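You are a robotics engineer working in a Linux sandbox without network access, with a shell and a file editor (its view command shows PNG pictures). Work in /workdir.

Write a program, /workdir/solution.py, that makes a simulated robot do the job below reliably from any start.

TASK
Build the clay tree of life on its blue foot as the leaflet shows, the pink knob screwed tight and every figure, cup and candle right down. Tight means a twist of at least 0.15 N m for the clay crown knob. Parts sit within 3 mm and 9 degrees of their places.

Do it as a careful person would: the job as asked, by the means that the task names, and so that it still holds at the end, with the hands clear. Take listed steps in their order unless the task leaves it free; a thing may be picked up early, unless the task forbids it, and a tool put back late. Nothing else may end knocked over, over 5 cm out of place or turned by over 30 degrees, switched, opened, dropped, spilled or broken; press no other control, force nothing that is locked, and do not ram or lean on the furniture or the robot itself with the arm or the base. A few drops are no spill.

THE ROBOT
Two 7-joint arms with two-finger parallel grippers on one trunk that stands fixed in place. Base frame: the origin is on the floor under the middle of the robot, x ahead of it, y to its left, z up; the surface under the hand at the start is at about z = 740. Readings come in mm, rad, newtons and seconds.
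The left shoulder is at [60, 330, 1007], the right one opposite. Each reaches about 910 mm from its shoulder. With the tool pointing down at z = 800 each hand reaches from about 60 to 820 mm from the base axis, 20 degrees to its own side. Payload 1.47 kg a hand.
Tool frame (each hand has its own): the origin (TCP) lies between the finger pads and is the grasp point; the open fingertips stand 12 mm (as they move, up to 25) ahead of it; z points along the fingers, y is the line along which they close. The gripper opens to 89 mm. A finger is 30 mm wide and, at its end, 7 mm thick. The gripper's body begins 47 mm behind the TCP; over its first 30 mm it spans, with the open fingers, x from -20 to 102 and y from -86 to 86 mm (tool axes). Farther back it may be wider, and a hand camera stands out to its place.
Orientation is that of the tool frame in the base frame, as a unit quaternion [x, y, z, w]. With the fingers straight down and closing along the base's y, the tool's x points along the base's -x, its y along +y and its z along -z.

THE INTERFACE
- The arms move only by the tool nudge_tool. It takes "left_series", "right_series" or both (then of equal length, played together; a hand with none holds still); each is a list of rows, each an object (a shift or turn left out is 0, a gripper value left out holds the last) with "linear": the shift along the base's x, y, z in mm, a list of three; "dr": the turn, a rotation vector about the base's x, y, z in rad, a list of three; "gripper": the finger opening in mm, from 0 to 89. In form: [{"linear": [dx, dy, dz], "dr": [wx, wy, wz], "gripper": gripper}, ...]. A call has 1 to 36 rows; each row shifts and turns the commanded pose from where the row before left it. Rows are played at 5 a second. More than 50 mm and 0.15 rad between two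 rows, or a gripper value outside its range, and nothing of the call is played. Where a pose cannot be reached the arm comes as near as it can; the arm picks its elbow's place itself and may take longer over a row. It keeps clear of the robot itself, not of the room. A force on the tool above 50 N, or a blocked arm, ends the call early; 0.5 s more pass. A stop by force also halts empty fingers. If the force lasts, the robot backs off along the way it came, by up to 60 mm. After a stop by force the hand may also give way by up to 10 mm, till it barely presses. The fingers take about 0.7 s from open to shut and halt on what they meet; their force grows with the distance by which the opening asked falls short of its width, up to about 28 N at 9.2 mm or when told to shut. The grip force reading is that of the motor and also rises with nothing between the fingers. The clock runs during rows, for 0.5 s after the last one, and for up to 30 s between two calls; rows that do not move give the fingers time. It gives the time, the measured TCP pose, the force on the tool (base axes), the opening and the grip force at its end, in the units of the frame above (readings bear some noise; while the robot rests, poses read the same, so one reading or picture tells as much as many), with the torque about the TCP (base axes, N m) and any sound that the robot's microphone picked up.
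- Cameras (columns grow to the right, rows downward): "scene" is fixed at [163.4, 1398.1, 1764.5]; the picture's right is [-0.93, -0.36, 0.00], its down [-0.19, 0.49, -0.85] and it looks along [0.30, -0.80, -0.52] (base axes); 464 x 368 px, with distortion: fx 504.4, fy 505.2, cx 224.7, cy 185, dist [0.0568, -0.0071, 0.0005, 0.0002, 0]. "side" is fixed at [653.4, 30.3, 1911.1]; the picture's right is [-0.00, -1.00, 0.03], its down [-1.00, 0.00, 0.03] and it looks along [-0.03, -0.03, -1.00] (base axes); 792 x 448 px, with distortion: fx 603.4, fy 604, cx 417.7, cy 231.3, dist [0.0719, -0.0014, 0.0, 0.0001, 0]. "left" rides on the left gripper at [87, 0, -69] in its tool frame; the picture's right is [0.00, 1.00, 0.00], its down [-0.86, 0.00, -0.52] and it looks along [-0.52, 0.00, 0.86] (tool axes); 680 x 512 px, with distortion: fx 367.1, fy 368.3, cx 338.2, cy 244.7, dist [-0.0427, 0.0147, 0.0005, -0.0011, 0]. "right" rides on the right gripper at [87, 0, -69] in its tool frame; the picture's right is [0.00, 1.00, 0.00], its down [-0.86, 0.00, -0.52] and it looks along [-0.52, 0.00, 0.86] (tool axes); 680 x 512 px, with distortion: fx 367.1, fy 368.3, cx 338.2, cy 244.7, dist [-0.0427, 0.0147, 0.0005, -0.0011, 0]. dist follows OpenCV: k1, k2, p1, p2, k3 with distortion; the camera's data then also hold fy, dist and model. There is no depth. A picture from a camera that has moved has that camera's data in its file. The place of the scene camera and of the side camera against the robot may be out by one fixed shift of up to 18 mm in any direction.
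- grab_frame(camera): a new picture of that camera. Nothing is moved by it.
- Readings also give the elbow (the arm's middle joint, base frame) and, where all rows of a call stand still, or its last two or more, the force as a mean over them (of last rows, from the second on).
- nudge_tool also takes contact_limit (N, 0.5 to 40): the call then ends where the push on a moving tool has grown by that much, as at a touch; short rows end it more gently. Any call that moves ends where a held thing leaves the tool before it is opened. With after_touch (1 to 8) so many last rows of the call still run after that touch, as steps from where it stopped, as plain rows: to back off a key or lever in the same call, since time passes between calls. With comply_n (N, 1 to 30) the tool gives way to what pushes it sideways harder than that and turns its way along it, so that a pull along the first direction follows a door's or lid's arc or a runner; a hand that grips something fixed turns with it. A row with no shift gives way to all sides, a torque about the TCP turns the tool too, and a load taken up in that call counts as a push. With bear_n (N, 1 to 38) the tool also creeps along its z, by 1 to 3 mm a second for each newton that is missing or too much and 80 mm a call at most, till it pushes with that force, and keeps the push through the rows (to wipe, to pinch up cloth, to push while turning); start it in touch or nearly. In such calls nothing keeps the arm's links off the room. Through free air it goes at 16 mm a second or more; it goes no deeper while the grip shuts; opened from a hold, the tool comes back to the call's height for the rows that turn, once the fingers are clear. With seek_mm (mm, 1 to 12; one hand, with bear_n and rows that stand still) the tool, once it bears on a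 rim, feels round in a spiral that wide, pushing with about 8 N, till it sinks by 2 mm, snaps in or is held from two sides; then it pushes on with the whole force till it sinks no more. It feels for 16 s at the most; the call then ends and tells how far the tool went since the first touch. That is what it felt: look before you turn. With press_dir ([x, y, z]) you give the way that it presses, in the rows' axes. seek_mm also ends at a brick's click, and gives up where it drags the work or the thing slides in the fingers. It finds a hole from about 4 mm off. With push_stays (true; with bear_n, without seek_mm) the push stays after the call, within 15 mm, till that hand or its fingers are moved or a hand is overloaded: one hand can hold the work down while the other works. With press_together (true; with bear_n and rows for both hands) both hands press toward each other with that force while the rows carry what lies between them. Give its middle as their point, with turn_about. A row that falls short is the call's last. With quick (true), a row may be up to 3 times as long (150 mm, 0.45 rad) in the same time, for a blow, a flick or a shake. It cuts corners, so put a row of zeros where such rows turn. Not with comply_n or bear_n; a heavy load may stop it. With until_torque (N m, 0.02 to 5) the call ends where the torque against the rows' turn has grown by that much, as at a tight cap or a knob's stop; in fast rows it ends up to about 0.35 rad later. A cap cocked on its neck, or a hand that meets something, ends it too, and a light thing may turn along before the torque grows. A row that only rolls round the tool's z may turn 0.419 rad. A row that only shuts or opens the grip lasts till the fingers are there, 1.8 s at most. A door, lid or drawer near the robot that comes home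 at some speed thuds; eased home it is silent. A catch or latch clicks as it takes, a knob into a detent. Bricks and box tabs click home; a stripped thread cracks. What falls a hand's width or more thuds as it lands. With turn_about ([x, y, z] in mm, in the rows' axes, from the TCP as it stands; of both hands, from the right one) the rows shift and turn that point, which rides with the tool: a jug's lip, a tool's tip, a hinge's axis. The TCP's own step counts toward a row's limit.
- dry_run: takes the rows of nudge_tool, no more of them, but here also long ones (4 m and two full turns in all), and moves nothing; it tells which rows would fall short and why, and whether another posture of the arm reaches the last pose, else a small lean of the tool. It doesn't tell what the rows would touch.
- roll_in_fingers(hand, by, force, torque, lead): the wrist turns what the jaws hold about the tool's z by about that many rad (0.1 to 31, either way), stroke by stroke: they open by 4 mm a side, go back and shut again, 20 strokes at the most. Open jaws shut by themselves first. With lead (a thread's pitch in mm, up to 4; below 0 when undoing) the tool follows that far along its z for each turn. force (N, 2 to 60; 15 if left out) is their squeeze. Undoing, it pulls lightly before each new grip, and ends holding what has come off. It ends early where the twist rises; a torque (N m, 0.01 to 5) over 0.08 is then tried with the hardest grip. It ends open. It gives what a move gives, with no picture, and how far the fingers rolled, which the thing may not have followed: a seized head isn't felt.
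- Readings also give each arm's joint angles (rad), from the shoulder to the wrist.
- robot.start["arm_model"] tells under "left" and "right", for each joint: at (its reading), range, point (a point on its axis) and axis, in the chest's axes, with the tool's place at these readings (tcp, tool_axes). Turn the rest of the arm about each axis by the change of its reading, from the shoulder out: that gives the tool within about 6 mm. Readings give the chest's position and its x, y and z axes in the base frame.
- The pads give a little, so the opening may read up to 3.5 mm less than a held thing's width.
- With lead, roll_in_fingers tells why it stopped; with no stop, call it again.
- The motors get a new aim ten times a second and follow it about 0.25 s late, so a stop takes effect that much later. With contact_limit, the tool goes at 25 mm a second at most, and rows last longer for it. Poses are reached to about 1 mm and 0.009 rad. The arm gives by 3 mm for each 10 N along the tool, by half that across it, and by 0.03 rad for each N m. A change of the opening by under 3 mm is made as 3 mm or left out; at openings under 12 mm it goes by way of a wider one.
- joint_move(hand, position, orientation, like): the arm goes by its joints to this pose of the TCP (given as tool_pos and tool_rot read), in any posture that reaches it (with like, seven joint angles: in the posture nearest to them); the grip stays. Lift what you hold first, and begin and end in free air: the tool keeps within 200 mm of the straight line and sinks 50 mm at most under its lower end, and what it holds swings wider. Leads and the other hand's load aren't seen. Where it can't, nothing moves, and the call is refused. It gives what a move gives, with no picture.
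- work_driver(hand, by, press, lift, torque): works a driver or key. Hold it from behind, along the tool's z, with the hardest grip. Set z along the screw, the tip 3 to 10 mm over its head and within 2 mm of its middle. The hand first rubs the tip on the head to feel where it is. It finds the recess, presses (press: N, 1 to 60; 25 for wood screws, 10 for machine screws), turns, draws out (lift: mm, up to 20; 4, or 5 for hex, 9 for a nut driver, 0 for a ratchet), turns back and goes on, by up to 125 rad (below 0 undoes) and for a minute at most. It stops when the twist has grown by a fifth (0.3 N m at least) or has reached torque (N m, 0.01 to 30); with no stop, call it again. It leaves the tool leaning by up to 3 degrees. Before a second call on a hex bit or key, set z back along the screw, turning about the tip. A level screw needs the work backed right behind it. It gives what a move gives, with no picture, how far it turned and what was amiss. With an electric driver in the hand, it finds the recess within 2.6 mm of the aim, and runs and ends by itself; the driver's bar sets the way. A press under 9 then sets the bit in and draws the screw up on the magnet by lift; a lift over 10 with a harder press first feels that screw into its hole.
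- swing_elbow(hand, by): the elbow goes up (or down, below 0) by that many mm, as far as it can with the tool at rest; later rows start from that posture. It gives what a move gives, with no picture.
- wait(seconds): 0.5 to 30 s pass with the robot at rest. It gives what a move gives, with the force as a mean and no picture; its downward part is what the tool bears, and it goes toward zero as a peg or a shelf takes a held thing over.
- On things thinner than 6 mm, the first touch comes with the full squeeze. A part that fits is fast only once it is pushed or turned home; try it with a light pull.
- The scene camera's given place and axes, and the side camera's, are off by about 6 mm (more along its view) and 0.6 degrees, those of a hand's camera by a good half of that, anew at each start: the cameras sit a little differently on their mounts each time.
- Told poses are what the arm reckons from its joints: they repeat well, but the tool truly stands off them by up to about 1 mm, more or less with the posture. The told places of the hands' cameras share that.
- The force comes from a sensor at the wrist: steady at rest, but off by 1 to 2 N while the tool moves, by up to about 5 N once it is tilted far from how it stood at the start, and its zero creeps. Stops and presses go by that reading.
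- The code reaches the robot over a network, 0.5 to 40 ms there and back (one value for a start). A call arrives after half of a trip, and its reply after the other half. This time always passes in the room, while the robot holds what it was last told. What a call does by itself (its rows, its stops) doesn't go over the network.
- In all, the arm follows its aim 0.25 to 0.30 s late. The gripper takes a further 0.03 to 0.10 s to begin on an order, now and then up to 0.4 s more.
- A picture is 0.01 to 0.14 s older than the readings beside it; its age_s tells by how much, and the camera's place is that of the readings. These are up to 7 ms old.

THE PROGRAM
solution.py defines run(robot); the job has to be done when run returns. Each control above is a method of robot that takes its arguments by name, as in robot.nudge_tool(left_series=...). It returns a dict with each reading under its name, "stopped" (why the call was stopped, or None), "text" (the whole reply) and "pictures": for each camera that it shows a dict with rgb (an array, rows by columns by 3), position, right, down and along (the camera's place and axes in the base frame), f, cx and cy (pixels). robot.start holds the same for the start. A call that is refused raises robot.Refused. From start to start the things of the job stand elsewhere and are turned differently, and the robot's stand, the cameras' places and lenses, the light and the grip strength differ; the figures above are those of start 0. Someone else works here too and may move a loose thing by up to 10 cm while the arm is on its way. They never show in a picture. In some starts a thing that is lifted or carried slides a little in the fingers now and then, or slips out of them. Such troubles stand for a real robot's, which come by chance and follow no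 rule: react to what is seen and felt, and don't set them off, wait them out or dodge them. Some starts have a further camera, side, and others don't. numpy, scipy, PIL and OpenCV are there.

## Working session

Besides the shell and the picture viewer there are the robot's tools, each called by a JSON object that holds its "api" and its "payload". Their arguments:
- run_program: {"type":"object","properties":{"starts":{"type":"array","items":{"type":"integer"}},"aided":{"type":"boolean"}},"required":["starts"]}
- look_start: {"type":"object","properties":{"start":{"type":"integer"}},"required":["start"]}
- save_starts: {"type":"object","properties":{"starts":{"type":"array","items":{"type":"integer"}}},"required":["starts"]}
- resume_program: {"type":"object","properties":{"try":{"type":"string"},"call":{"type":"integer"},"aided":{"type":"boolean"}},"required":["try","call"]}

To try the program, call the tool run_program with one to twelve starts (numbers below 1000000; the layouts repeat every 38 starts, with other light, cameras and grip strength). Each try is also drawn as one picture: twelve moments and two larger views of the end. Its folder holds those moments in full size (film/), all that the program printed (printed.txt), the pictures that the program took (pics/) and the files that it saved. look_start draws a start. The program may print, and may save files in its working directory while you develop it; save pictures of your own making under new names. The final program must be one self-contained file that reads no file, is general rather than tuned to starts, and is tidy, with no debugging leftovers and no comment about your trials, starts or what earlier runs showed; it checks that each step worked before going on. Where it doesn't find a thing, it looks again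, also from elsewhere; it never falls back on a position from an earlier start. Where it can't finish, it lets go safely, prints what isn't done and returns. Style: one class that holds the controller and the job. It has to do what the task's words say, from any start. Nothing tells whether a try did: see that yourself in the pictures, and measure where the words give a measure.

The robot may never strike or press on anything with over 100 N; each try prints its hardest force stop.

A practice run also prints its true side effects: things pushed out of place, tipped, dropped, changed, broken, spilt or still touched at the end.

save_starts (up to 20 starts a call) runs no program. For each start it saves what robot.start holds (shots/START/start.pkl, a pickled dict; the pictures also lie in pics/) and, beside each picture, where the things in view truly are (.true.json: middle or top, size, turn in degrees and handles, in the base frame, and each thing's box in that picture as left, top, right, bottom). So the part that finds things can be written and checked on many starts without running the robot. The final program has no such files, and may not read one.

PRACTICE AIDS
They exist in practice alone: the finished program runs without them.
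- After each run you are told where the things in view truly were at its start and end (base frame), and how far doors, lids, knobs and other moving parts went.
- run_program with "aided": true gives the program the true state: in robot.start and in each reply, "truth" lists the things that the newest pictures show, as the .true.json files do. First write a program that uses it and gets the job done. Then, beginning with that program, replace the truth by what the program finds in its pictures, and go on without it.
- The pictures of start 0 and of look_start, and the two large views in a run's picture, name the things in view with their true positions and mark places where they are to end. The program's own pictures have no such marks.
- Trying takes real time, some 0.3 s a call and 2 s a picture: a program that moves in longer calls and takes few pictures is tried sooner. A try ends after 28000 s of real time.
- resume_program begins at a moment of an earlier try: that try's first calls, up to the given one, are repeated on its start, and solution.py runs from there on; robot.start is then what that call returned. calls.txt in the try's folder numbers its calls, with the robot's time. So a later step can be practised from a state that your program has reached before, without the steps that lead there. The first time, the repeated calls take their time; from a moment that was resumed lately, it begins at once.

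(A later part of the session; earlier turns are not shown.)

```bash
cd /workdir && sed -n 960,1460p solution.py
```

```text
DOWN = pose(axes=np.diag([1.0, -1.0, -1.0]))
LENS = np.array([87.0, 0, -69])


def eye_pose(point, azimuth, tilt, span):
    """The tool's pose at which its camera looks at the point from this far."""
    return pose(point) @ turn(Z, azimuth) @ turn(Y, -tilt) @ DOWN @ pose(span * unit((0.52, 0, -0.855)) - LENS)


def arm_model(start, hand):
    chest = pose(start["chest position"], np.transpose(start["chest axes"]))
    model = start["arm_model"][hand]
    axes = Rotation.from_matrix(np.transpose(model["tool_axes"])).as_matrix()
    low, high = np.transpose(model["range"])
    return Record(at=np.array(model["at"]), low=low + 0.08, high=high - 0.08, points=apply(chest, model["point"]),
                  axes=np.array([unit(chest[:3, :3] @ axis) for axis in model["axis"]]),
                  tool=chest @ pose(model["tcp"], axes), shoulder=apply(chest, model["point"][0]))


def forward(arm, angles):
    """The tool's pose and each joint's point and axis at these joint angles."""
    axes, offset = np.eye(3), np.zeros(3)
    points, pivots = np.empty((2, 7, 3))
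    for k, change in enumerate(angles - arm.at):
        points[k], pivots[k] = axes @ arm.points[k] + offset, axes @ arm.axes[k]
        axes = axes @ spin(arm.axes[k] * change)
        offset = points[k] - axes @ arm.points[k]
    return pose(offset, axes) @ arm.tool, points, pivots


def unflipped(angles):
    """The same posture, told with the shoulder's first and third joints on their usual side."""
    first, second, third, *rest = angles
    if abs(third) > np.pi / 2:
        first, second, third = wrap(first + np.pi, 2 * np.pi), -second, wrap(third + np.pi, 2 * np.pi)
    return np.array([first, second, third, *rest])


def solve(arm, goal, angles):
    """Joint angles near the given ones, with the elbow up, that bring the tool to the goal; or None."""
    angles = np.clip(angles, arm.low, arm.high)
    for attempt in range(30):
        tool, points, pivots = forward(arm, angles)
        error = np.r_[(goal[:3, 3] - tool[:3, 3]) / 300, cv2.Rodrigues(goal[:3, :3] @ tool[:3, :3].T)[0].ravel()]
        if error @ error < 4e-6:
            return angles
        slopes = np.r_[np.cross(pivots, tool[:3, 3] - points).T / 300, pivots.T]
        drift = np.array([0, 0, -0.2 * angles[2] * (attempt < 8), 0, 0, 0, 0])
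        step = drift + slopes.T @ np.linalg.solve(slopes @ slopes.T + 2e-3 * np.eye(6), error - slopes @ drift)
        angles = np.clip(angles + step * min(1, 0.5 / np.abs(step).max()), arm.low, arm.high)
    return None


def posture(arm, goal):
    """Joint angles for the goal in the arm's plain posture, or None."""
    wrist = apply(goal, (0, 0, -247)) - arm.shoulder
    if np.linalg.norm(wrist) > 722:
        return None
    stretch = np.clip(np.linalg.norm(wrist) / 720, 0.4, 0.95)
    angles = np.array([np.radians(heading(wrist)) * np.sign(arm.axes[0, 2]), 2.2 * stretch - 1.4, 0,
                       3.5 - 2.6 * stretch, 0, 1.0, 0])
    tool = forward(arm, angles)[0]
    twist = heading(goal[:3, :3].T @ aligning(tool[:3, 2], goal[:3, 2])[:3, :3] @ tool[:3, 0])
    angles[6] = -np.radians(twist) * np.sign(arm.axes[6] @ arm.tool[:3, 2])
    return solve(arm, goal, angles)


# ---------------------------------------------------------------- room to move

def hull(solids):
    """The solids' face planes side by side, for quick gaps."""
    most = max(len(piece.offsets) for piece in solids)
    planes = np.array([np.resize(np.column_stack([piece.normals, piece.offsets]), (most, 4)) for piece in solids])
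    corners = np.concatenate([piece.points for piece in solids])
    return Record(planes=np.float32(planes), outermost=corners[ConvexHull(corners).vertices], solids=solids,
                  middle=(corners.min(0) + corners.max(0)) / 2, half=np.ptp(corners, axis=0) / 2)


def gaps(shape, points):
    """At least how far each point lies outside the shape."""
    heights = shape.planes[..., :3].reshape(-1, 3) @ np.float32(points).T + shape.planes[..., 3].reshape(-1, 1)
    return heights.reshape(*shape.planes.shape[:2], -1).max(1).min(0)


@functools.cache
def gripper(width):
    tip, half = finger_reach(width), width / 2
    finger = [rounded(16, tip - 41.3, tip, 3.9, half, half + 6.9),
              box((-8.2, 8.2), (half + 6.9, half + 13.8), (tip - 50, tip - 9.4)),
              box((-15, 15), (half + 3, half + 19), (tip - 39,)) + box((-15, 15), (14, 45), (-85,))
              + box((-7, 7), (half + 39,), (tip - 58, tip - 68))]
    trunk = [box((-22, 29), (-52, 52), (-45,)) + box((-38, 38), (-52, 52), (-150,)),
             slab([(30, -130), (30, -117), (82, -87), (87, -96)], -6, 6),
             slab([(73, -78), (87, -99), (112, -85), (98, -63)], -14, 14),
             box((-58, -25), (-17, 17), (-119, -80)), box((-10, 10), (-54, 54), (-174, -154)),
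             lathe([(38, -150), (38, -297)], 8)]
    return hull([solid("dark", points, turn(Z, side)) for points in finger for side in (0, 180)]
                + [solid("white", points) for points in trunk])


@functools.cache
def gripper_skin(width):
    return np.concatenate([skin(gripper(width).solids[:4], 2.5), skin(gripper(width).solids[4:], 7)])


@functools.cache
def envelope(name):
    """A slightly coarse hull of a part, for carrying it past other things."""
    sort = KINDS[name]
    normals = spread_directions(40)
    piece = Record(normals=normals, offsets=-(sort.corners @ normals.T).max(0),
                   points=sort.corners[ConvexHull(sort.corners).vertices])
    return hull([piece])


def cloud(points, floor=-np.inf):
    """Points to keep clear of, sorted into small cubes, over a level floor."""
    points = np.concatenate([*points, np.full((1, 3), 1e4)])
    points = points[points[:, 2] > floor + 1]
    cube = np.unique(np.floor(points / 14).astype(int) @ (1, 1000, 1000000), return_inverse=True)[1]
    counts, points = np.bincount(cube), points[np.argsort(cube)]
    starts = np.cumsum(counts) - counts
    low, high = np.minimum.reduceat(points, starts), np.maximum.reduceat(points, starts)
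    return Record(points=points, starts=starts, counts=counts, centres=(low + high) / 2,
                  radii=np.linalg.norm(high - low, axis=1) / 2, floor=floor)


def cropped(obstacles, middle, radius):
    near = np.linalg.norm(obstacles.centres - middle, axis=1) < radius
    return Record(**{**vars(obstacles), **{name: getattr(obstacles, name)[near]
                                           for name in ("starts", "counts", "centres", "radii")}})


def floor_gap(height):
    """What a height over the table is worth as a gap: the table is known better than the things on it."""
    return np.minimum(4 * height - 5, height + 5)


def clearance(shape, place, obstacles, enough):
    """The gap between a posed shape and the obstacles, up to enough."""
    back = inverse(place)
    gap = min(enough, floor_gap((shape.outermost @ place[2, :3]).min() + place[2, 3] - obstacles.floor))
    centres = apply(back, obstacles.centres)
    near = np.flatnonzero((np.abs(centres - shape.middle) < shape.half + gap + 12).all(1))
    if len(near):
        rough = gaps(shape, centres[near])
        gap = min(gap, (rough + obstacles.radii[near]).min())
        near = near[rough - obstacles.radii[near] < gap]
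    if len(near):
        counts = obstacles.counts[near]
        members = np.repeat(obstacles.starts[near] - np.cumsum(counts) + counts, counts) + np.arange(counts.sum())
        gap = min(gap, gaps(shape, apply(back, obstacles.points[members])).min())
    return gap


def limb_points(arm, angles):
    """Points along the forearm and wrist, each within 52 mm of the arm's skin."""
    tool, joints, _ = forward(arm, angles)
    return np.concatenate([np.linspace(joints[3], joints[5], 10), np.linspace(joints[5], apply(tool, (0, 0, -247)), 3)])


def limb_clearance(arm, angles, obstacles):
    limb = limb_points(arm, angles)
    points = obstacles.centres[obstacles.centres[:, 2] > limb[:, 2].min() - 110]
    return min(cdist(points, limb).min() - 10, limb[:, 2].min() - obstacles.floor) - 52


# ---------------------------------------------------------------- paths

def length(a, b):
    """The size of a move in mm, with a turn counted by the row's limits."""
    return max(distance(a, b), 330 * np.linalg.norm(rotation_between(a, b)))


def between(start, end):
    count = int(np.ceil(length(start, end) / 20 - 1e-3))
    return [start] + [blend(start, end, k / count) for k in range(1, count + 1)]


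def swung(arm, first, last, start, end):
    """A straight move that rolls the hand the way round that its wrist can go."""
    lean = aligning(start[:3, 2], end[:3, 2])
    roll = heading((lean @ start)[:3, :3].T @ end[:3, 0])
    unrolled = solve(arm, end @ turn(Z, -roll), first)
    if unrolled is None:
        unrolled = first
    needed = np.degrees(last[6] - unrolled[6]) * np.sign(arm.axes[6] @ arm.tool[:3, 2])
    roll = needed + wrap(roll - needed)
    upright = end @ turn(Z, -roll)
    count = int(np.ceil(max(distance(start, end), 5.8 * (abs(roll) + angle(start[:3, 2], end[:3, 2]))) / 20 - 1e-3))
    return [start] + [blend(start, upright, k / count) @ turn(Z, roll * k / count) for k in range(1, count + 1)]


def jointly(arm, first, last):
    """The tool's way when all joints turn evenly from one posture to another."""
    return [forward(arm, angles)[0] for angles in np.linspace(first, last, int(np.abs(last - first).max() / 0.04) + 2)]


def eased(path, stride):
    """Poses along the path, one for each row, that start and end slowly."""
    along = np.cumsum([0] + [length(a, b) + 1e-6 for a, b in zip(path, path[1:])])
    pace = [1.0]
    while sum(pace) * stride < along[-1] * 1.02 or len(pace) < min(3, along[-1] / 6):
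        count = len(pace) + 1
        pace = [min(1, 0.4 * (k + 1), 0.4 * (count - k)) for k in range(count)]
    places = np.interp(np.cumsum(pace) / sum(pace) * along[-1], along, np.arange(len(path)))
    return [blend(path[int(min(place, len(path) - 2))], path[int(min(place, len(path) - 2)) + 1],
                  place - int(min(place, len(path) - 2))) for place in places]


# ---------------------------------------------------------------- grips

def pinch(a, b, doubt, degrees=None):
    """Two points for the pads, how much less this grip is to be trusted, and the heading that it closes along."""
    way = unit(np.subtract(b, a)) if degrees is None else turn(Z, degrees)[:3, 0]
    return Record(points=np.array([a, b], float), doubt=doubt, way=way, width=round(np.subtract(b, a) @ way))


def across(height, width, doubt, x=0.0, degrees=0):
    return pinch(*apply(turn(Z, degrees), [(x, -width / 2, height), (x, width / 2, height)]), doubt)


PINCHES = {
    "marigold": [across(14, 33.4, 0, degrees=15), across(14, 34.6, 0.2), across(10, 32, 0.8, degrees=15)],
    "cup": [across(16.5, 24.8, 0), across(6.2, 35.6, 1.5)],
    "bird": [across(16.7, 21, 0),
             *(pinch((-19.6, 3.1 * side, 27.5), (20.6, 0, 29.2), 1.8, -14 * side) for side in (-1, 1))],
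    "sun": [across(33, 11, 0), *(pinch((-28.4, y, 33), (28.4, y, 33), 0.5) for y in (-2.5, 2.5))],
    "long candle": [across(58, 13.7, 0), across(45, 13.7, 0.3)],
    "short candle": [across(39, 13.7, 0), across(30, 13.7, 0.3)],
    "short bead": [across(11, 42, 0)],
    "tall bead": [across(22, 42, 0)],
    "knob": [across(26, 21.6, 0), across(9, 35.2, 0.3)],
    "wide bough": [across(12, 17.5, 0, 45), across(12, 17.5, 1, 62), across(12, 44.6, 0.5)],
    "narrow bough": [across(12, 44.6, 0), across(12, 17.6, 0.3, 42)],
}
# The directions, in a part's own axes, that may point up when it is laid aside.
RESTS = {"marigold": [(0.845, 0.226, 0.485), (0.961, 0.257, 0.105), (0.94, 0.25, -0.22)],
         "cup": [(0.755, 0, 0.656), (0.946, 0, -0.326)],
         "bird": [(0.22, 0.96, 0.17), (0.22, -0.96, 0.17)], "sun": [(0, 1, -0.06), (0, -1, -0.06)],
         "knob": [Z, (0.946, 0, -0.326)], "long candle": [Z, X], "short candle": [Z, X],
         "short bead": [Z, X], "tall bead": [Z, X], "wide bough": [Z], "narrow bough": [Z]}
# A bough that has fallen over is held by the flat faces of its hub; let go at this lean, it settles on its base.
HUB_GRIPS = [Record(tool=turn(Z, tilt) @ shift(0, 4, 12) @ turn(X, -90) @ turn(Z, flip) @ DOWN
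                    @ shift(z=-finger_reach(24)), width=24, axial=False, makeshift=False, cost=0)
             for tilt in range(-40, 41, 10) for flip in (0, 180)]
SETTLING = (0, 0.53, 0.848)
# Where on the pad the part is touched: how far from the fingertip, and how far from the pad's middle line.
OVERLAPS = [(4.5, 0), (7, 0), (10, 0), (15, 0), (15, -8), (15, 8),
            *((margin + 1.5, side * (15 - margin)) for margin in range(3, 12) for side in (-1, 1))]
HOVER = 45
ANYWHERE = "any bare place"


def site_of(sort, places, rise, obstacles, any_way=False, askew=0):
    """Where a part is taken or set down: the poses with their turns about its own axis, and the room round them.

    Turns that change the part's look count only with any_way, and at a penalty; askew is the penalty
    for grips that don't lie along the part's axis."""
    turns = [degrees for degrees in range(0, 360, 15) if any_way or degrees % (sort.period or 15) == 0]
    return Record(kind=sort, rise=rise, obstacles=obstacles, askew=askew,
                  nearby=cropped(obstacles, places[0][:3, 3], 290),
                  places=np.array([place @ turn(Z, degrees) for place in places for degrees in turns]),
                  penalties=np.tile([2.5 * (degrees % (sort.period or 15) > 0) for degrees in turns], len(places)))


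def only_first(site):
    return Record(**{**vars(site), "places": site.places[:1], "penalties": site.penalties[:1]})


@functools.cache
def grips(name):
    """The ways to hold a part: each with the tool's pose in the part's frame, the width and a cost."""
    sort, found = KINDS[name], []
    body = cloud([sort.skin])
    for each in PINCHES[name]:
        middle, x = each.points.mean(0), unit(np.cross(each.way, Z))
        line = pose(middle, np.column_stack([x, each.way, np.cross(x, each.way)]))
        flips = (0, 180) if sort.period == 360 or abs(middle[0]) > 0.1 else (0,)
        for flip, tilt, (depth, aside) in itertools.product(flips, range(-150, 151, 10), OVERLAPS):
            tip = line @ turn(Z, flip) @ turn(Y, -tilt) @ DOWN @ shift(-aside, 0, depth)
            tool, touch = tip @ shift(z=-finger_reach(each.width)), apply(inverse(tip), each.points)
            hold = min(-touch[:, 2].max() - 1.5, 15 - np.abs(touch[:, 0]).max(), 8)
            if hold > 2.4 and clearance(gripper(each.width + 3), tool, body, 2) > 1.1:
                found.append(Record(tool=tool, width=each.width, axial=tilt == aside == 0, makeshift=False,
                                    cost=each.doubt + (8 - hold) ** 2 / 10 + (abs(aside) + abs(depth - 10)) / 40))
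    return found


def squeeze(points, reach):
    """Where flat pads meet these points, given from the fingertips: the two spots, and how steep the part is there."""
    inside = [points[(np.abs(points[:, 0]) < 15 + more) & (points[:, 2] < more - 1)] for more in (0, 3)]
    if len(inside[0]) < 8 or inside[0][:, 2].min() < -reach:
        return None
    spots_, slope = [], 0
    for side in (-1, 1):
        most, beyond = ((side * each[:, 1]).max() for each in inside)
        spots_.append(inside[0][side * inside[0][:, 1] > most - 0.5].mean(0))
        slope = max(slope, (beyond - most) / 3)
    return np.array(spots_), slope


def makeshift_grips(sort, place):
    """Further ways to hold a part just as it lies, found from its shape."""
    body, found = cloud([sort.skin]), []
    points, middle = apply(place, sort.skin), apply(place, sort.centre)
    lows = {max(points[:, 2].min() + 2.5, points[:, 2].max() - depth) for depth in (24, 16, 9)}
    for low, azimuth, tilt in itertools.product(lows, range(0, 360, 12), (-30, -15, 0, 15, 30, 50)):
        corner = low + 16 * abs(np.sin(np.radians(tilt)))
        for aside in np.arange(-sort.size - 10, sort.size + 10, 4):
            tip = shift(*middle[:2], corner) @ turn(Z, azimuth) @ shift(aside) @ turn(Y, -tilt) @ DOWN
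            touch = squeeze(apply(inverse(tip), points), 60)
            if touch is None:
                continue
            (a, b), slope = touch
            width, askew = round(b[1] - a[1]), angle(b - a, Y)
            tool = inverse(place) @ tip @ shift(0, (a[1] + b[1]) / 2, -finger_reach(min(width, 89)))
            lever = abs(apply(inverse(tip), middle)[0] - (a[0] + b[0]) / 2)
            brink = max(5 - min(-a[2], -b[2], 15 - abs(a[0]), 15 - abs(b[0])), 0)
            if 5 < width < 80 and askew < 28 and slope < 0.5 and clearance(gripper(width + 3), tool, body, 2) > 1:
                found.append(Record(tool=tool, width=width, axial=False, makeshift=True,
                                    cost=2 + (askew / 10) ** 2 + 8 * slope + lever / 20 + brink ** 2 / 6))
    return found


def tightness(gap):
    return (10 - np.minimum(gap, 10)) ** 2 / 35


def strain(arm, tools):
    """A quick cost of tool poses by their lean and reach; infinite for those that are out of the question."""
    tips, forth, front = tools[..., :3, 3], tools[..., :3, 2], tools[..., :3, 0]
    lean = np.degrees(np.arccos(np.clip(-forth[..., 2], -1, 1)))
    wrist = tips - 247 * forth - arm.shoulder
    reach = np.linalg.norm(wrist, axis=-1)
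    outward = wrist[..., :2] / np.linalg.norm(wrist[..., :2], axis=-1, keepdims=True)
    inward = -((front[..., :2] * np.abs(forth[..., 2:]) + forth[..., :2] * front[..., 2:]) * outward).sum(-1)
    crossed = -np.sign(arm.shoulder[1]) * (tips[..., 1] - 100 * forth[..., 1])
    cost = ((lean / 50) ** 2 + (np.maximum(reach - 640, 0) / 50) ** 2 + (np.maximum(crossed - 120, 0) / 100) ** 2
            + 3 * np.maximum(inward - 0.6, 0) + 2 * np.maximum(-(forth[..., :2] * outward).sum(-1), 0))
    return np.where((lean < 88) & (reach < 712) & (crossed < 290), cost, np.inf)


def way_in(tool):
    """The direction from which open fingers come to this pose: from above, in the plane of the pads."""
    return unit(Z - tool[:3, 1] * tool[2, 1])


def sweep(shape, tool, way, span, obstacles):
    """The least gap of a shape that is shifted from this pose along a line."""
    gap = 10
    for step in (0, 6, *np.linspace(14, span, int(span / 12))):
        gap = min(gap, clearance(shape, pose(step * way) @ tool, obstacles, 10))
        if gap < 1:
            break
    return gap


def screened(tool, obstacles):
    """Whether something stands between the camera and the fingers, at this pose or a little over it."""
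    line = apply(tool, np.linspace(0.3 * LENS, LENS, 6))
    return cdist(obstacles.centres, np.concatenate([line + 20 * Z, line + 45 * Z])).min(initial=99) < 12


def access(arm, site, grip, column, penalty):
    """How the grip can be used on the part at one of the site's places, or None."""
    tool = site.places[column] @ grip.tool
    gap = sweep(gripper(grip.width), tool, Z, site.rise, site.nearby)
    if gap < 1:
        return None
    way, body = way_in(tool), apply(inverse(grip.tool), site.kind.skin)
    sizes = (grip.width, max(grip.width, round(2 * np.abs(body[:, 1]).max())))
    uses = [(0, 0)]
    for opening in {min(89, size + slack) for size in sizes for slack in (7, 12)}:
        room = min(gap, sweep(gripper(opening), tool, way, HOVER, site.nearby))
        if room > uses[-1][0]:
            own = min(gaps(gripper(opening), body - step * way @ tool[:3, :3]).min() for step in range(0, HOVER, 7))
            uses = sorted(uses + [(min(room, own + 4) if own > 1.2 else 0, -opening)])
    gap, opening = uses[-1]
    if gap < 1:
        return None
    for stop in (tool, shift(z=max(site.rise, HOVER)) @ tool):
        angles = posture(arm, stop)
        if angles is None or abs(angles[6]) > 2.75 or limb_clearance(arm, angles, site.obstacles) < 12:
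            return None
    penalty += max(0.3 - angles[5], 0) + 1.5 * screened(tool, site.nearby)
    return Record(cost=tightness(gap) + strain(arm, tool) + penalty, opening=-opening, gap=gap,
                  place=site.places[column], tool=tool, grip=grip)


def chooser(arm, site, options, shunned=()):
    """For each grip a lower bound of its cost at the site, and a function for its best use there.

    Tool poses near the shunned ones cost more."""
    if not options:
        return Record(bounds=np.zeros(0), doubts=np.zeros(0))
    tools = site.places[None] @ np.array([grip.tool for grip in options])[:, None]
    penalties = np.add.outer([0 if grip.axial else site.askew for grip in options], site.penalties, dtype=float)
    for tool in shunned:
        alike = (tools[..., :3, :3] * tool[:3, :3]).sum((-1, -2)) > 2.87
        penalties += (np.linalg.norm(tools[..., :3, 3] - tool[:3, 3], axis=-1) < 20) * (0.4 + 1.6 * alike)
    bounds = strain(arm, tools) + penalties
    widths = np.array([grip.width for grip in options])
    for width in set(widths):
        rows = tools[widths == width]
        lowest = (rows[..., 2, :3] @ gripper(width).outermost.T).min(-1) + rows[..., 2, 3]
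        gap = floor_gap(lowest - site.obstacles.floor)
        bounds[widths == width] += np.where(gap < 1, np.inf, tightness(gap))

    @functools.cache
    def best(row):
        found = None
        for column in np.argsort(bounds[row]):
            if not bounds[row, column] < (found.cost - 0.2 if found else np.inf):
                break
            use = access(arm, site, options[row], column, penalties[row, column])
            if use and (not found or use.cost < found.cost):
                found = use
        return found

    return Record(bounds=bounds.min(1), best=best, doubts=np.array([grip.cost for grip in options]))


def transfer(source, target, limit):
    """The cheapest grip, under the limit, that both choosers can use."""
    found = None
    own = source.doubts
    bounds = own + source.bounds + target.bounds
    for row in np.argsort(bounds):
        if not bounds[row] < limit:
            break
        pick = source.best(row)
        place = pick and own[row] + pick.cost + target.bounds[row] < limit and target.best(row)
        if place and own[row] + pick.cost + place.cost < limit:
            found = Record(pick=pick, place=place, cost=own[row] + pick.cost + place.cost)
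            limit = found.cost - 0.3
    return found


def cheapest(sources, targets, limit):
    """The cheapest transfer under the limit; a later hand has to be clearly better than the first."""
    best = None
    for hand in sources:
        found = transfer(sources[hand], targets[hand], best.cost - 0.8 if best else limit)
        if found:
            best = Record(**vars(found), hand=hand, rest=None)
    return best


def leading_to(plan, rest):
    return plan and Record(**{**vars(plan), "rest": rest})


def rescue(sources):
    """A plan that only gets a part out of an awkward place, or None."""
    return leading_to(cheapest(sources, sources, 60), ANYWHERE)


def rests(sort, ups, spot, height):
    """The poses in which a part of this kind is at this spot, with one of these directions pointing up."""
    attitudes_ = [turn(Z, yaw) @ aligning(up, Z) for up in ups
                  for yaw in range(0, 360 if up[2] < 1 else sort.period or 1, 30)]
    return [resting(sort, attitude, np.r_[spot, 0], Z, height + 2 * (sort.name == "bird")) for attitude in attitudes_]


# ---------------------------------------------------------------- the leaflet

ROD_TOP = 162.0
PITCH = 1.2
SCREW_TRAVEL = 6.0
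TWIST = 0.26
TIGHTENING = "tightening of the knob"


def seat(name, carrier, place, entry=PEG):
    """Where a part sits on the part that carries it, and how far it slides down to get there."""
    return Record(kind=KINDS[name], carrier=carrier, place=place, entry=entry)


def on_rod(name, height):
    return seat(name, "foot", shift(z=height), ROD_TOP - height)


ENDS = {"left": turn(Z, 0), "right": turn(Z, 180)}
SEATS = {
    **{f"{row} {end} marigold": seat("marigold", "foot", shift(x, y, 36))
       for row, y in (("far", -39), ("near", 39)) for end, x in (("left", 39), ("right", -39))},
    "short bead": on_rod("short bead", 36),
    "wide bough": on_rod("wide bough", 58),
    **{f"{end} bird": seat("bird", "wide bough", way @ shift(95, 0, 38) @ turn(Z, 180)) for end, way in ENDS.items()},
    "tall bead": on_rod("tall bead", 82),
    "narrow bough": on_rod("narrow bough", 126),
    "knob": on_rod("knob", 150),
    **{f"upper {end} cup": seat("cup", "narrow bough", way @ shift(57, 0, 48)) for end, way in ENDS.items()},
    **{f"lower {end} cup": seat("cup", "wide bough", way @ shift(145, 0, 50)) for end, way in ENDS.items()},
    "sun": seat("sun", "foot", shift(z=183.5)),
    **{f"{tier} {end} candle": seat(f"{size} candle", f"{tier} {end} cup", shift(z=9.5), 13.5)
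       for tier, size in (("upper", "short"), ("lower", "long")) for end in ENDS},
}
```

```bash
cd /workdir && sed -n 1460,1900p solution.py
```

```text
# ---------------------------------------------------------------- the robot at work

class Trouble(Exception):
    """A step that did not work and may be tried again."""


def other(hand):
    return HANDS[1 - HANDS.index(hand)]


def among(thing, things):
    return any(thing is each for each in things)


class TreeBuilder:
    """Drives both arms and builds the tree."""

    def __init__(self, robot):
        self.robot = robot
        self.now = robot.start
        self.arms = {hand: arm_model(robot.start, hand) for hand in HANDS}
        self.aims = {hand: Record(pose=self.tool(hand), count=1) for hand in HANDS}
        self.mounts = {hand: np.eye(4) for hand in HANDS}
        self.gains = {}
        self.table = Record(height=740.0, corners=None, backdrop=None)
        self.things = []
        self.tree = {}
        self.held = {}
        self.shunned = {hand: [] for hand in HANDS}
        self.tight = False
        self.foot_lost = False
        self.doubted = np.eye(4)
        self.last_seen = np.array([500.0, 0, 0])
        self.searched = collections.Counter()

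    # -- readings

    def ask(self, name, **arguments):
        try:
            return getattr(self.robot, name)(**arguments)
        except self.robot.Refused as refusal:
            raise Trouble(f"{name} was refused: {refusal}") from refusal

    def call(self, name, **arguments):
        self.now = self.ask(name, **arguments)
        return self.now["stopped"]

    def tool(self, hand):
        return pose(self.now[f"{hand}_tool_pos"], Rotation.from_quat(self.now[f"{hand}_tool_rot"]).as_matrix())

    def angles(self, hand):
        return unflipped(self.now[f"{hand}_joint angles"])

    def width(self, hand):
        return float(np.clip(self.now[f"{hand}_width"], 0, 89))

    def force(self, hand):
        return np.array(self.now[f"{hand}_wrist_force"])

    def side(self, hand):
        return np.sign(self.arms[hand].shoulder[1])

    # -- moving

    def rows(self, hand, poses):
        return [{"linear": (b[:3, 3] - a[:3, 3]).tolist(), "dr": rotation_between(a, b).tolist()}
                for a, b in zip([self.aims[hand].pose, *poses], poses)]

    def play(self, hand, poses, **options):
        """Moves the hand through the poses, one row each, and keeps track of the commanded pose."""
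        aim, rows = self.aims[hand], self.rows(hand, poses)
        for first in range(0, len(rows), 36):
            if self.call("nudge_tool", **{f"{hand}_series": rows[first:first + 36]}, **options):
                break
        if self.now["stopped"] or "bear_n" in options or length(poses[-1], self.tool(hand)) > 12:
            self.reset_aim(hand)
        else:
            aim.count = min(aim.count + 1, 6)
            aim.pose = blend(poses[-1], self.tool(hand), 1 / aim.count * (np.linalg.norm(self.force(hand)) < 2))
        return self.now["stopped"]

    def reset_aim(self, hand):
        self.aims[hand] = Record(pose=self.tool(hand), count=1)

    def glide(self, hand, goal, stride=45.0, **options):
        if self.play(hand, eased([self.aims[hand].pose, goal], stride), **options):
            raise Trouble(f"the {hand} hand was stopped: {self.now['stopped']}")

    def jaws(self, hand, opening):
        if abs(opening - self.width(hand)) > 1.5:
            self.call("nudge_tool", **{f"{hand}_series": [{"gripper": float(opening)}]})

    def obstacles(self, hand=None, without=(), coming=()):
        """All things at rest, the points of those that are yet to come, and for a hand also the other arm."""
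        left_out = [*without, *(hold.thing for hold in self.held.values())]
        points = [apply(thing.pose, thing.kind.skin) for thing in self.things if not among(thing, left_out)]
        points += [self.table.backdrop, *coming]
        if hand:
            far = other(hand)
            limb = limb_points(self.arms[far], self.angles(far))[:, None] + 52 * spread_directions(24)
            points += [apply(self.tool(far), gripper_skin(round(self.width(far)))), limb.reshape(-1, 3)]
            if far in self.held:
                points.append(apply(self.tool(far) @ self.held[far].part, self.held[far].thing.kind.skin))
        return cloud(points, self.table.height)

    def room(self, hand, tool, obstacles, enough):
        """The gap round the hand and its load at this pose."""
        gap = clearance(gripper(round(self.width(hand))), tool, obstacles, enough)
        if hand in self.held:
            hold = self.held[hand]
            gap = min(gap, clearance(envelope(hold.thing.kind.name), tool @ hold.part, obstacles, enough))
        return gap

    def way_out(self, hand, tool, obstacles):
        """The pose in free air that the roomiest straight shift from this one leads to."""
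        least, best = min(self.room(hand, tool, obstacles, 22) - 0.5, 2), (np.inf, tool)
        for way in (Z, -tool[:3, 2], *spread_directions(90)[:30]):
            cost = 0.3 * (1 - way[2])
            for step in range(0, 220, 8):
                gap = self.room(hand, pose(step * way) @ tool, obstacles, 22)
                cost += tightness(gap) + 0.04
                if gap < least or cost > best[0]:
                    break
                if gap > 21:
                    best = (cost, pose(step * way) @ tool)
                    break
        return best[1]

    def routes(self, hand, goal):
        """Ways to the goal that keep clear of everything, the lowest first, as stretches with their strides."""
        arm, obstacles, start = self.arms[hand], self.obstacles(hand), self.aims[hand].pose
        final = posture(arm, goal)

        def free(tool):
            needed = (margin + 0.2 * length(tool, end) for margin, end in zip(margins, ends))
            return self.room(hand, tool, obstacles, 22) >= min(berth, *needed)

        for berth, hemmed_in in itertools.product((20, 10), (False, True)) if final is not None else ():
            ends = [self.way_out(hand, end, obstacles) if hemmed_in else end for end in (start, goal)]
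            margins = [self.room(hand, end, obstacles, 22) - 2 for end in ends]
            top = max(end[2, 3] for end in ends)
            for rise, pull in [(None, 0), *itertools.product((0, 35, 70, 110, 160, 220, 290), (0, 110))]:
                above = [end if rise is None else
                         shift(*pull * unit((arm.shoulder - end[:3, 3])[:2]), top + rise - end[2, 3]) @ end
                         for end in ends]
                postures = [solve(arm, above[0], self.angles(hand)), posture(arm, above[1])]
                middles = [swung(arm, self.angles(hand), final, *above)]
                if rise is not None and all(each is not None for each in postures):
                    middles.append([above[0], *jointly(arm, *postures)[1:-1], above[1]])
                for middle in middles:
                    parts = [between(start, ends[0]), between(ends[0], above[0]), middle,
                             between(above[1], ends[1]), between(ends[1], goal)]
                    if all(map(free, sum(parts[1:4], []))) and self.follows(hand, sum(parts, []), obstacles):
                        yield [each for each in zip(parts, (12, 47, 47, 47, 12)) if len(each[0]) > 1]

    def follows(self, hand, tools, obstacles):
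        arm, angles = self.arms[hand], self.angles(hand)
        for tool in tools:
            angles = solve(arm, tool, angles)
            if angles is None or limb_clearance(arm, angles, obstacles) < 10:
                return False
        return True

    def in_reach(self, hand, tools):
        tools = tools[::-1][::len(tools) // 36 + 1][::-1]
        return "short" not in self.ask("dry_run", **{f"{hand}_series": self.rows(hand, tools)})["text"]

    def travel(self, hand, goal, may_unwind=True, **options):
        for route in itertools.islice(self.routes(hand, goal), 4):
            if not route or self.in_reach(hand, [tool for stretch, _ in route for tool in stretch[1:]]):
                break
        else:
            if not may_unwind:
                raise Trouble(f"no free way for the {hand} hand")
            self.unwind(hand)
            return self.travel(hand, goal, False, **options)
        tools = [tool for stretch, stride in route for tool in eased(stretch, stride)]
        if tools and (self.play(hand, tools, **options) or length(self.tool(hand), goal) > 12):
            raise Trouble(f"the {hand} hand fell short: {self.now['stopped']}")

    def parking(self, hand):
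        return shift(330, 520 * self.side(hand), self.table.height + 300) @ DOWN

    def park(self, hand):
        if length(self.tool(hand), self.parking(hand)) > 10:
            self.travel(hand, self.parking(hand))
        if self.twisted(hand):
            self.unwind(hand)

    def twisted(self, hand):
        plain = posture(self.arms[hand], self.tool(hand))
        return plain is None or np.abs(plain - self.now[f"{hand}_joint angles"])[:3].max() > 0.8

    def unwind(self, hand):
        """Rises into free air and goes by the joints to the parking place, in the arm's plain posture."""
        arm, goal = self.arms[hand], self.parking(hand)
        if length(self.tool(hand), goal) > 10:
            start = self.way_out(hand, self.aims[hand].pose, self.obstacles(hand))
            rise = max(self.table.height + 340 - start[2, 3], 0)
            self.glide(hand, start, 12)
            self.glide(hand, shift(z=min(rise, 90)) @ start, 20)
            self.glide(hand, shift(*0.4 * rise * unit((arm.shoulder - start[:3, 3])[:2]), rise) @ start)
        stopped = self.call("joint_move", hand=hand, position=goal[:3, 3].tolist(), like=posture(arm, goal).tolist(),
                            orientation=Rotation.from_matrix(goal[:3, :3]).as_quat().tolist())
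        self.reset_aim(hand)
        if stopped:
            raise Trouble(f"the {hand} hand was stopped: {stopped}")

    # -- looking

    def look(self, hand):
        self.call("wait", seconds=0.5)
        picture = self.ask("grab_frame", camera=hand)["pictures"][hand]
        if hand not in self.gains:
            self.gains[hand] = wood_gain(np.float32(picture["rgb"]))
        bodies = finger_bodies(self.tool(hand), self.width(hand))
        return make_view(picture, camera_pose(picture) @ self.mounts[hand], self.gains[hand], bodies)

    def look_at(self, hand, points, span, earlier=(), blockers=()):
        """A view of the points from a free place, and from a side that the earlier views don't have."""
        arm, obstacles, middle = self.arms[hand], self.obstacles(hand), np.mean(points, 0)
        tools = np.array([eye_pose(middle, azimuth, tilt, span * far) for azimuth in range(0, 360, 20)
                          for tilt in (-20, 0, 20, 40, 60, 80) for far in (1, 1.35, 2)])
        lenses = tools[:, :3, :3] @ LENS + tools[:, :3, 3]
        spans = np.linalg.norm(lenses - middle, axis=1)
        costs = 0.5 * strain(arm, tools) + 2 * spans / span + [length(tool, self.tool(hand)) / 700 for tool in tools]
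        for view in earlier:
            costs += 5 * np.maximum((lenses - middle) @ unit(view.pose[:3, 3] - middle) / spans, 0.3) ** 2

        def usable(index):
            angles = posture(arm, tools[index])
            return (angles is not None and abs(angles[6]) < 2.7 and in_sight(lenses[index], points, blockers)
                    and clearance(gripper(89), tools[index], obstacles, 25) > 24
                    and limb_clearance(arm, angles, obstacles) > 30)

        for index in itertools.islice(filter(usable, np.argsort(costs)[:np.isfinite(costs).sum()]), 0, 12, 5):
            with contextlib.suppress(Trouble):
                self.travel(hand, tools[index])
                self.jaws(hand, 89)
                return [self.look(hand)]
        return []

    def remount(self, hand, views, things, reaches):
        change, rise = calibrate(views, things, reaches)
        self.mounts[hand] = self.mounts[hand] @ change
        for view in views:
            view.pose = view.pose @ change
            view.hidden = silhouette(view, view.fingers, 3)
        return rise

    def scan(self, hand):
        """Views of this hand's half of the table, with its camera's colours and mount set right."""
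        views, back = [], turn(Z, 180) @ DOWN
        self.glide(other(hand), shift(380, -480 * self.side(hand), 1060) @ back)
        for x, y in ((340, 480), (590, 480), (590, 270), (590, 60), (340, 60), (340, 270)):
            self.glide(hand, shift(x, y * self.side(hand), 1050) @ back)
            views.append(self.look(hand))
        self.jaws(hand, 35)
        views.append(self.look(hand))
        self.jaws(hand, 89)
        gain = np.median([wood_gain(view.rgb) for view in views], 0)
        self.gains[hand] = self.gains[hand] * gain
        for view in views:
            develop(view, view.rgb * gain)
        self.remount(hand, views[-2:], [], (22, 14, 8, 4, 3, 2, 2))
        for view in views[:-2]:
            view.pose = view.pose @ self.mounts[hand]
            view.hidden = silhouette(view, view.fingers, 3)
        return views

    def survey(self):
        """Looks over the table with both hands and finds all things."""
        views = {hand: self.scan(hand) for hand in HANDS}
        every = views["left"] + views["right"]
        self.table.corners = table_outline(every, self.table.height)
        self.table.backdrop = backdrop(self.table)
        marks = detect(every, self.table, {"foot": 1, "rack": 2, "wide bough": 1, "narrow bough": 1})
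        self.table.height += np.mean([self.remount(hand, views[hand], marks, (4, 3, 2, 2)) for hand in HANDS])
        self.things = detect(every, self.table, self.missing())
        for hand in HANDS:
            self.park(hand)

    def missing(self):
        counts = {name: sort.count - sum(thing.kind is sort for thing in self.things) for name, sort in KINDS.items()}
        return {name: count for name, count in counts.items() if count > 0}

    def loose(self, sort=None):
        busy = [*self.tree.values(), *(hold.thing for hold in self.held.values())]
        return [thing for thing in self.things if sort in (None, thing.kind) and not among(thing, busy)]

    def forget(self, thing):
        self.last_seen = centre_of(thing)
        self.things = [each for each in self.things if each is not thing]

    def bodies(self, without=(), near=None):
        """The solids of the things at rest, or only of those near a point."""
        left_out = [*without, *(hold.thing for hold in self.held.values())]
        return bodies_of(thing for thing in self.things if not among(thing, left_out) and
                         (near is None or np.linalg.norm(centre_of(thing) - near) < thing.kind.size + 150))

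    def ready(self, hand):
        """Gets the other arm out of the way, and this one out of a twisted posture."""
        self.park(other(hand))
        if self.twisted(hand):
            self.park(hand)

    def look_round(self, point, span, hand=None, blockers=()):
        """Views of a point from two sides, by the hand on its side unless another is named."""
        hand = hand or HANDS[int(point[1] < 0)]
        self.ready(hand)
        views = self.look_at(hand, [point], span, blockers=blockers)
        return views + self.look_at(hand, [point], span, views, blockers)

    def parts_missing(self):
        return bool(self.missing().keys() - {"rack", "leaflet"})

    def search(self, near):
        """Looks for missing parts round this point and all over the table, the least searched places first."""
        low, high = self.table.corners.min(0), self.table.corners.max(0)
        grid = itertools.product(low[0] + np.array([130, 380]), np.linspace(low[1] + 160, high[1] - 160, 5))
        here = tuple(30 * np.round(near[:2] / 30))
        for spot in sorted([here, *grid], key=lambda spot: (self.searched[spot], np.hypot(*np.subtract(spot, here)))):
            if not self.parts_missing():
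                return
            self.searched[spot] += 1
            views = self.look_round(np.r_[spot, self.table.height], 320)
            self.things += detect(views, self.table, self.missing(), self.things)

    def search_seat(self, key):
        """Looks whether a missing part has got into this seat, or part of the way."""
        sort, place = SEATS[key].kind, self.seat_pose(key)
        views = self.look_round(apply(place, sort.centre), 220 + sort.size)
        places = [shift(z=height) @ place @ turn(Z, yaw) for height in np.arange(0, SEATS[key].entry + 2, 4)
                  for yaw in range(0, sort.period or 1, 10)]
        if views:
            best = places[agreement(sort, places, views)[0].argmax()]
            found = fit(sort, best, views, (2, 2, 3, 5, 5, 10), self.bodies(), (9, 6, 4, 3, 2))
            if found.edges > 0.5 and found.colour > 0.2 and not any(overlap(found, each) for each in self.things):
                self.things.append(found)

    def find_foot(self):
        """Finds the foot again, with all that it carries."""
        foot = self.tree["foot"]
        views = self.look_round(centre_of(foot), 380)
        for found in detect(views, self.table, {"foot": 1}):
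            yaw = heading(found.pose[:3, 0]) - heading(foot.pose[:3, 0])
            self.relocate("foot", found.pose @ turn(Z, wrap(yaw, 90) - yaw))
            self.foot_lost = False

    def examine(self, hand, thing):
        """Measures a loose part from close by, and checks that its neighbours are still where they were."""
        middle, known = centre_of(thing), len(self.things)
        span = 170 + 0.8 * thing.kind.size
        views = self.look_round(middle + 5 * Z, span, hand, self.bodies([thing])) or self.look_round(middle, span)
        if not views:
            raise Trouble(f"no view of the {thing.kind.name}")
        for each in self.loose():
            near = np.linalg.norm(centre_of(each) - middle) < 130 + each.kind.size
            if near and each is not thing and each.kind.name in PINCHES \
                    and absent(each, views, self.bodies([each], centre_of(each))):
                self.forget(each)
        found = remeasure(thing, views, self.table, [each for each in self.things if each is not thing])
        if found:
            thing.pose = found.pose
        else:
            self.forget(thing)
        if self.missing():
            self.things += detect(views, self.table, self.missing(), self.things)
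        if not found:
            raise Trouble(f"the {thing.kind.name} is no longer where it was")
        if len(self.things) < known:
            raise Trouble(f"something near the {thing.kind.name} has been moved")

    # -- planning

    def seat_pose(self, key):
        carrier = SEATS[key].carrier
        return (self.tree[carrier].pose if carrier in self.tree else self.seat_pose(carrier)) @ SEATS[key].place

    def in_place(self, thing, key, degrees=4.5):
        """Whether the part is right down in this seat and faces the right way."""
        place = self.seat_pose(key)
        slack = SCREW_TRAVEL * (key == "knob" and not self.tight)
        offset = thing.pose[:3, 3] - place[:3, 3]
        return (thing.kind is SEATS[key].kind and np.linalg.norm(offset[:2]) < 3 and -2.5 < offset[2] < 2.5 + slack
                and difference(thing.kind, place, thing.pose) < degrees)

    def lift_of(self, thing):
        """How far a part has to rise to be free: from a hole, or from the rod."""
        x, y, z = apply(inverse(self.tree["foot"].pose), thing.pose[:3, 3])
        return max(30, (ROD_TOP + 12 - z) * (np.hypot(x, y) < 8))

    def seat_site(self, key, thing, obstacles):
        """A figure that lies on its side may first be stood in its socket facing any way."""
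        any_way = thing.kind.name in ("bird", "sun") and thing.pose[2, 2] < 0.9
        return site_of(thing.kind, [self.seat_pose(key)], SEATS[key].entry + 12, obstacles, any_way,
                       3 * (key == "knob"))

    def choosers(self, site, options):
        hands = sorted(HANDS, key=lambda hand: -distance(self.tool(hand), self.parking(hand)))
        return {hand: chooser(self.arms[hand], site, options, self.shunned[hand]) for hand in hands}

    def free_spots(self, obstacles, count=3):
        """A few bare places on the table, handy for both arms and away from where the boughs go."""
        foot = self.tree["foot"].pose
        taken = cKDTree(np.concatenate([obstacles.points, apply(foot, np.outer(np.arange(-170, 171, 20), X))])[:, :2])
        grid = level_grid(self.table.corners.min(0) + 70, self.table.corners.max(0) - 70)[::4, ::4].reshape(-1, 2)
        merit = np.minimum(taken.query(grid)[0], 75) - 0.12 * np.linalg.norm(grid - (470, foot[1, 3] / 2), axis=1)
        found = []
        for spot in grid[np.argsort(-merit)]:
            if len(found) < count and all(np.linalg.norm(spot - each) > 90 for each in found):
                found.append(spot)
        return found

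    def places_aside(self, thing, obstacles, ups=None):
        """The poses in which a part fits on the bare places."""
        sort = thing.kind
        return [rest for spot in self.free_spots(obstacles, 3 if sort.small else 7)
                for rest in rests(sort, ups or RESTS[sort.name], spot, self.table.height)
                if sort.small or clearance(envelope(sort.name), shift(z=9) @ rest, obstacles, 14) > 13]

    def righting(self, bough, obstacles):
        """A plan that rolls a fallen bough back onto its base, or None."""
        sources, best = self.choosers(site_of(bough.kind, [bough.pose], 30, obstacles), HUB_GRIPS), None
        for rest in self.places_aside(bough, obstacles, [SETTLING]):
            targets = self.choosers(site_of(bough.kind, [rest], 30, obstacles), HUB_GRIPS)
            best = leading_to(cheapest(sources, targets, best.cost - 0.3 if best else 30), rest) or best
        return best

    def plan(self, thing, key, limit=12.0, detours=True):
        """The best move of a part toward its seat: straight there, or to a place from where it is easier."""
        sort, earlier = thing.kind, list(SEATS)[:list(SEATS).index(key)]
        coming = [apply(self.seat_pose(each), SEATS[each].kind.skin) for each in earlier if each not in self.tree]
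        now, then = self.obstacles(without=[thing]), self.obstacles(without=[thing], coming=coming)
        usual, rise = grips(sort.name), self.lift_of(thing)
        target = self.choosers(self.seat_site(key, thing, then), usual)
        best = cheapest(self.choosers(site_of(sort, [thing.pose], rise, then), usual), target, limit)
        if clearance(envelope(sort.name), thing.pose, cloud(coming), 6) < 6:
            best = None
        if not detours or best and best.cost < 6:
```

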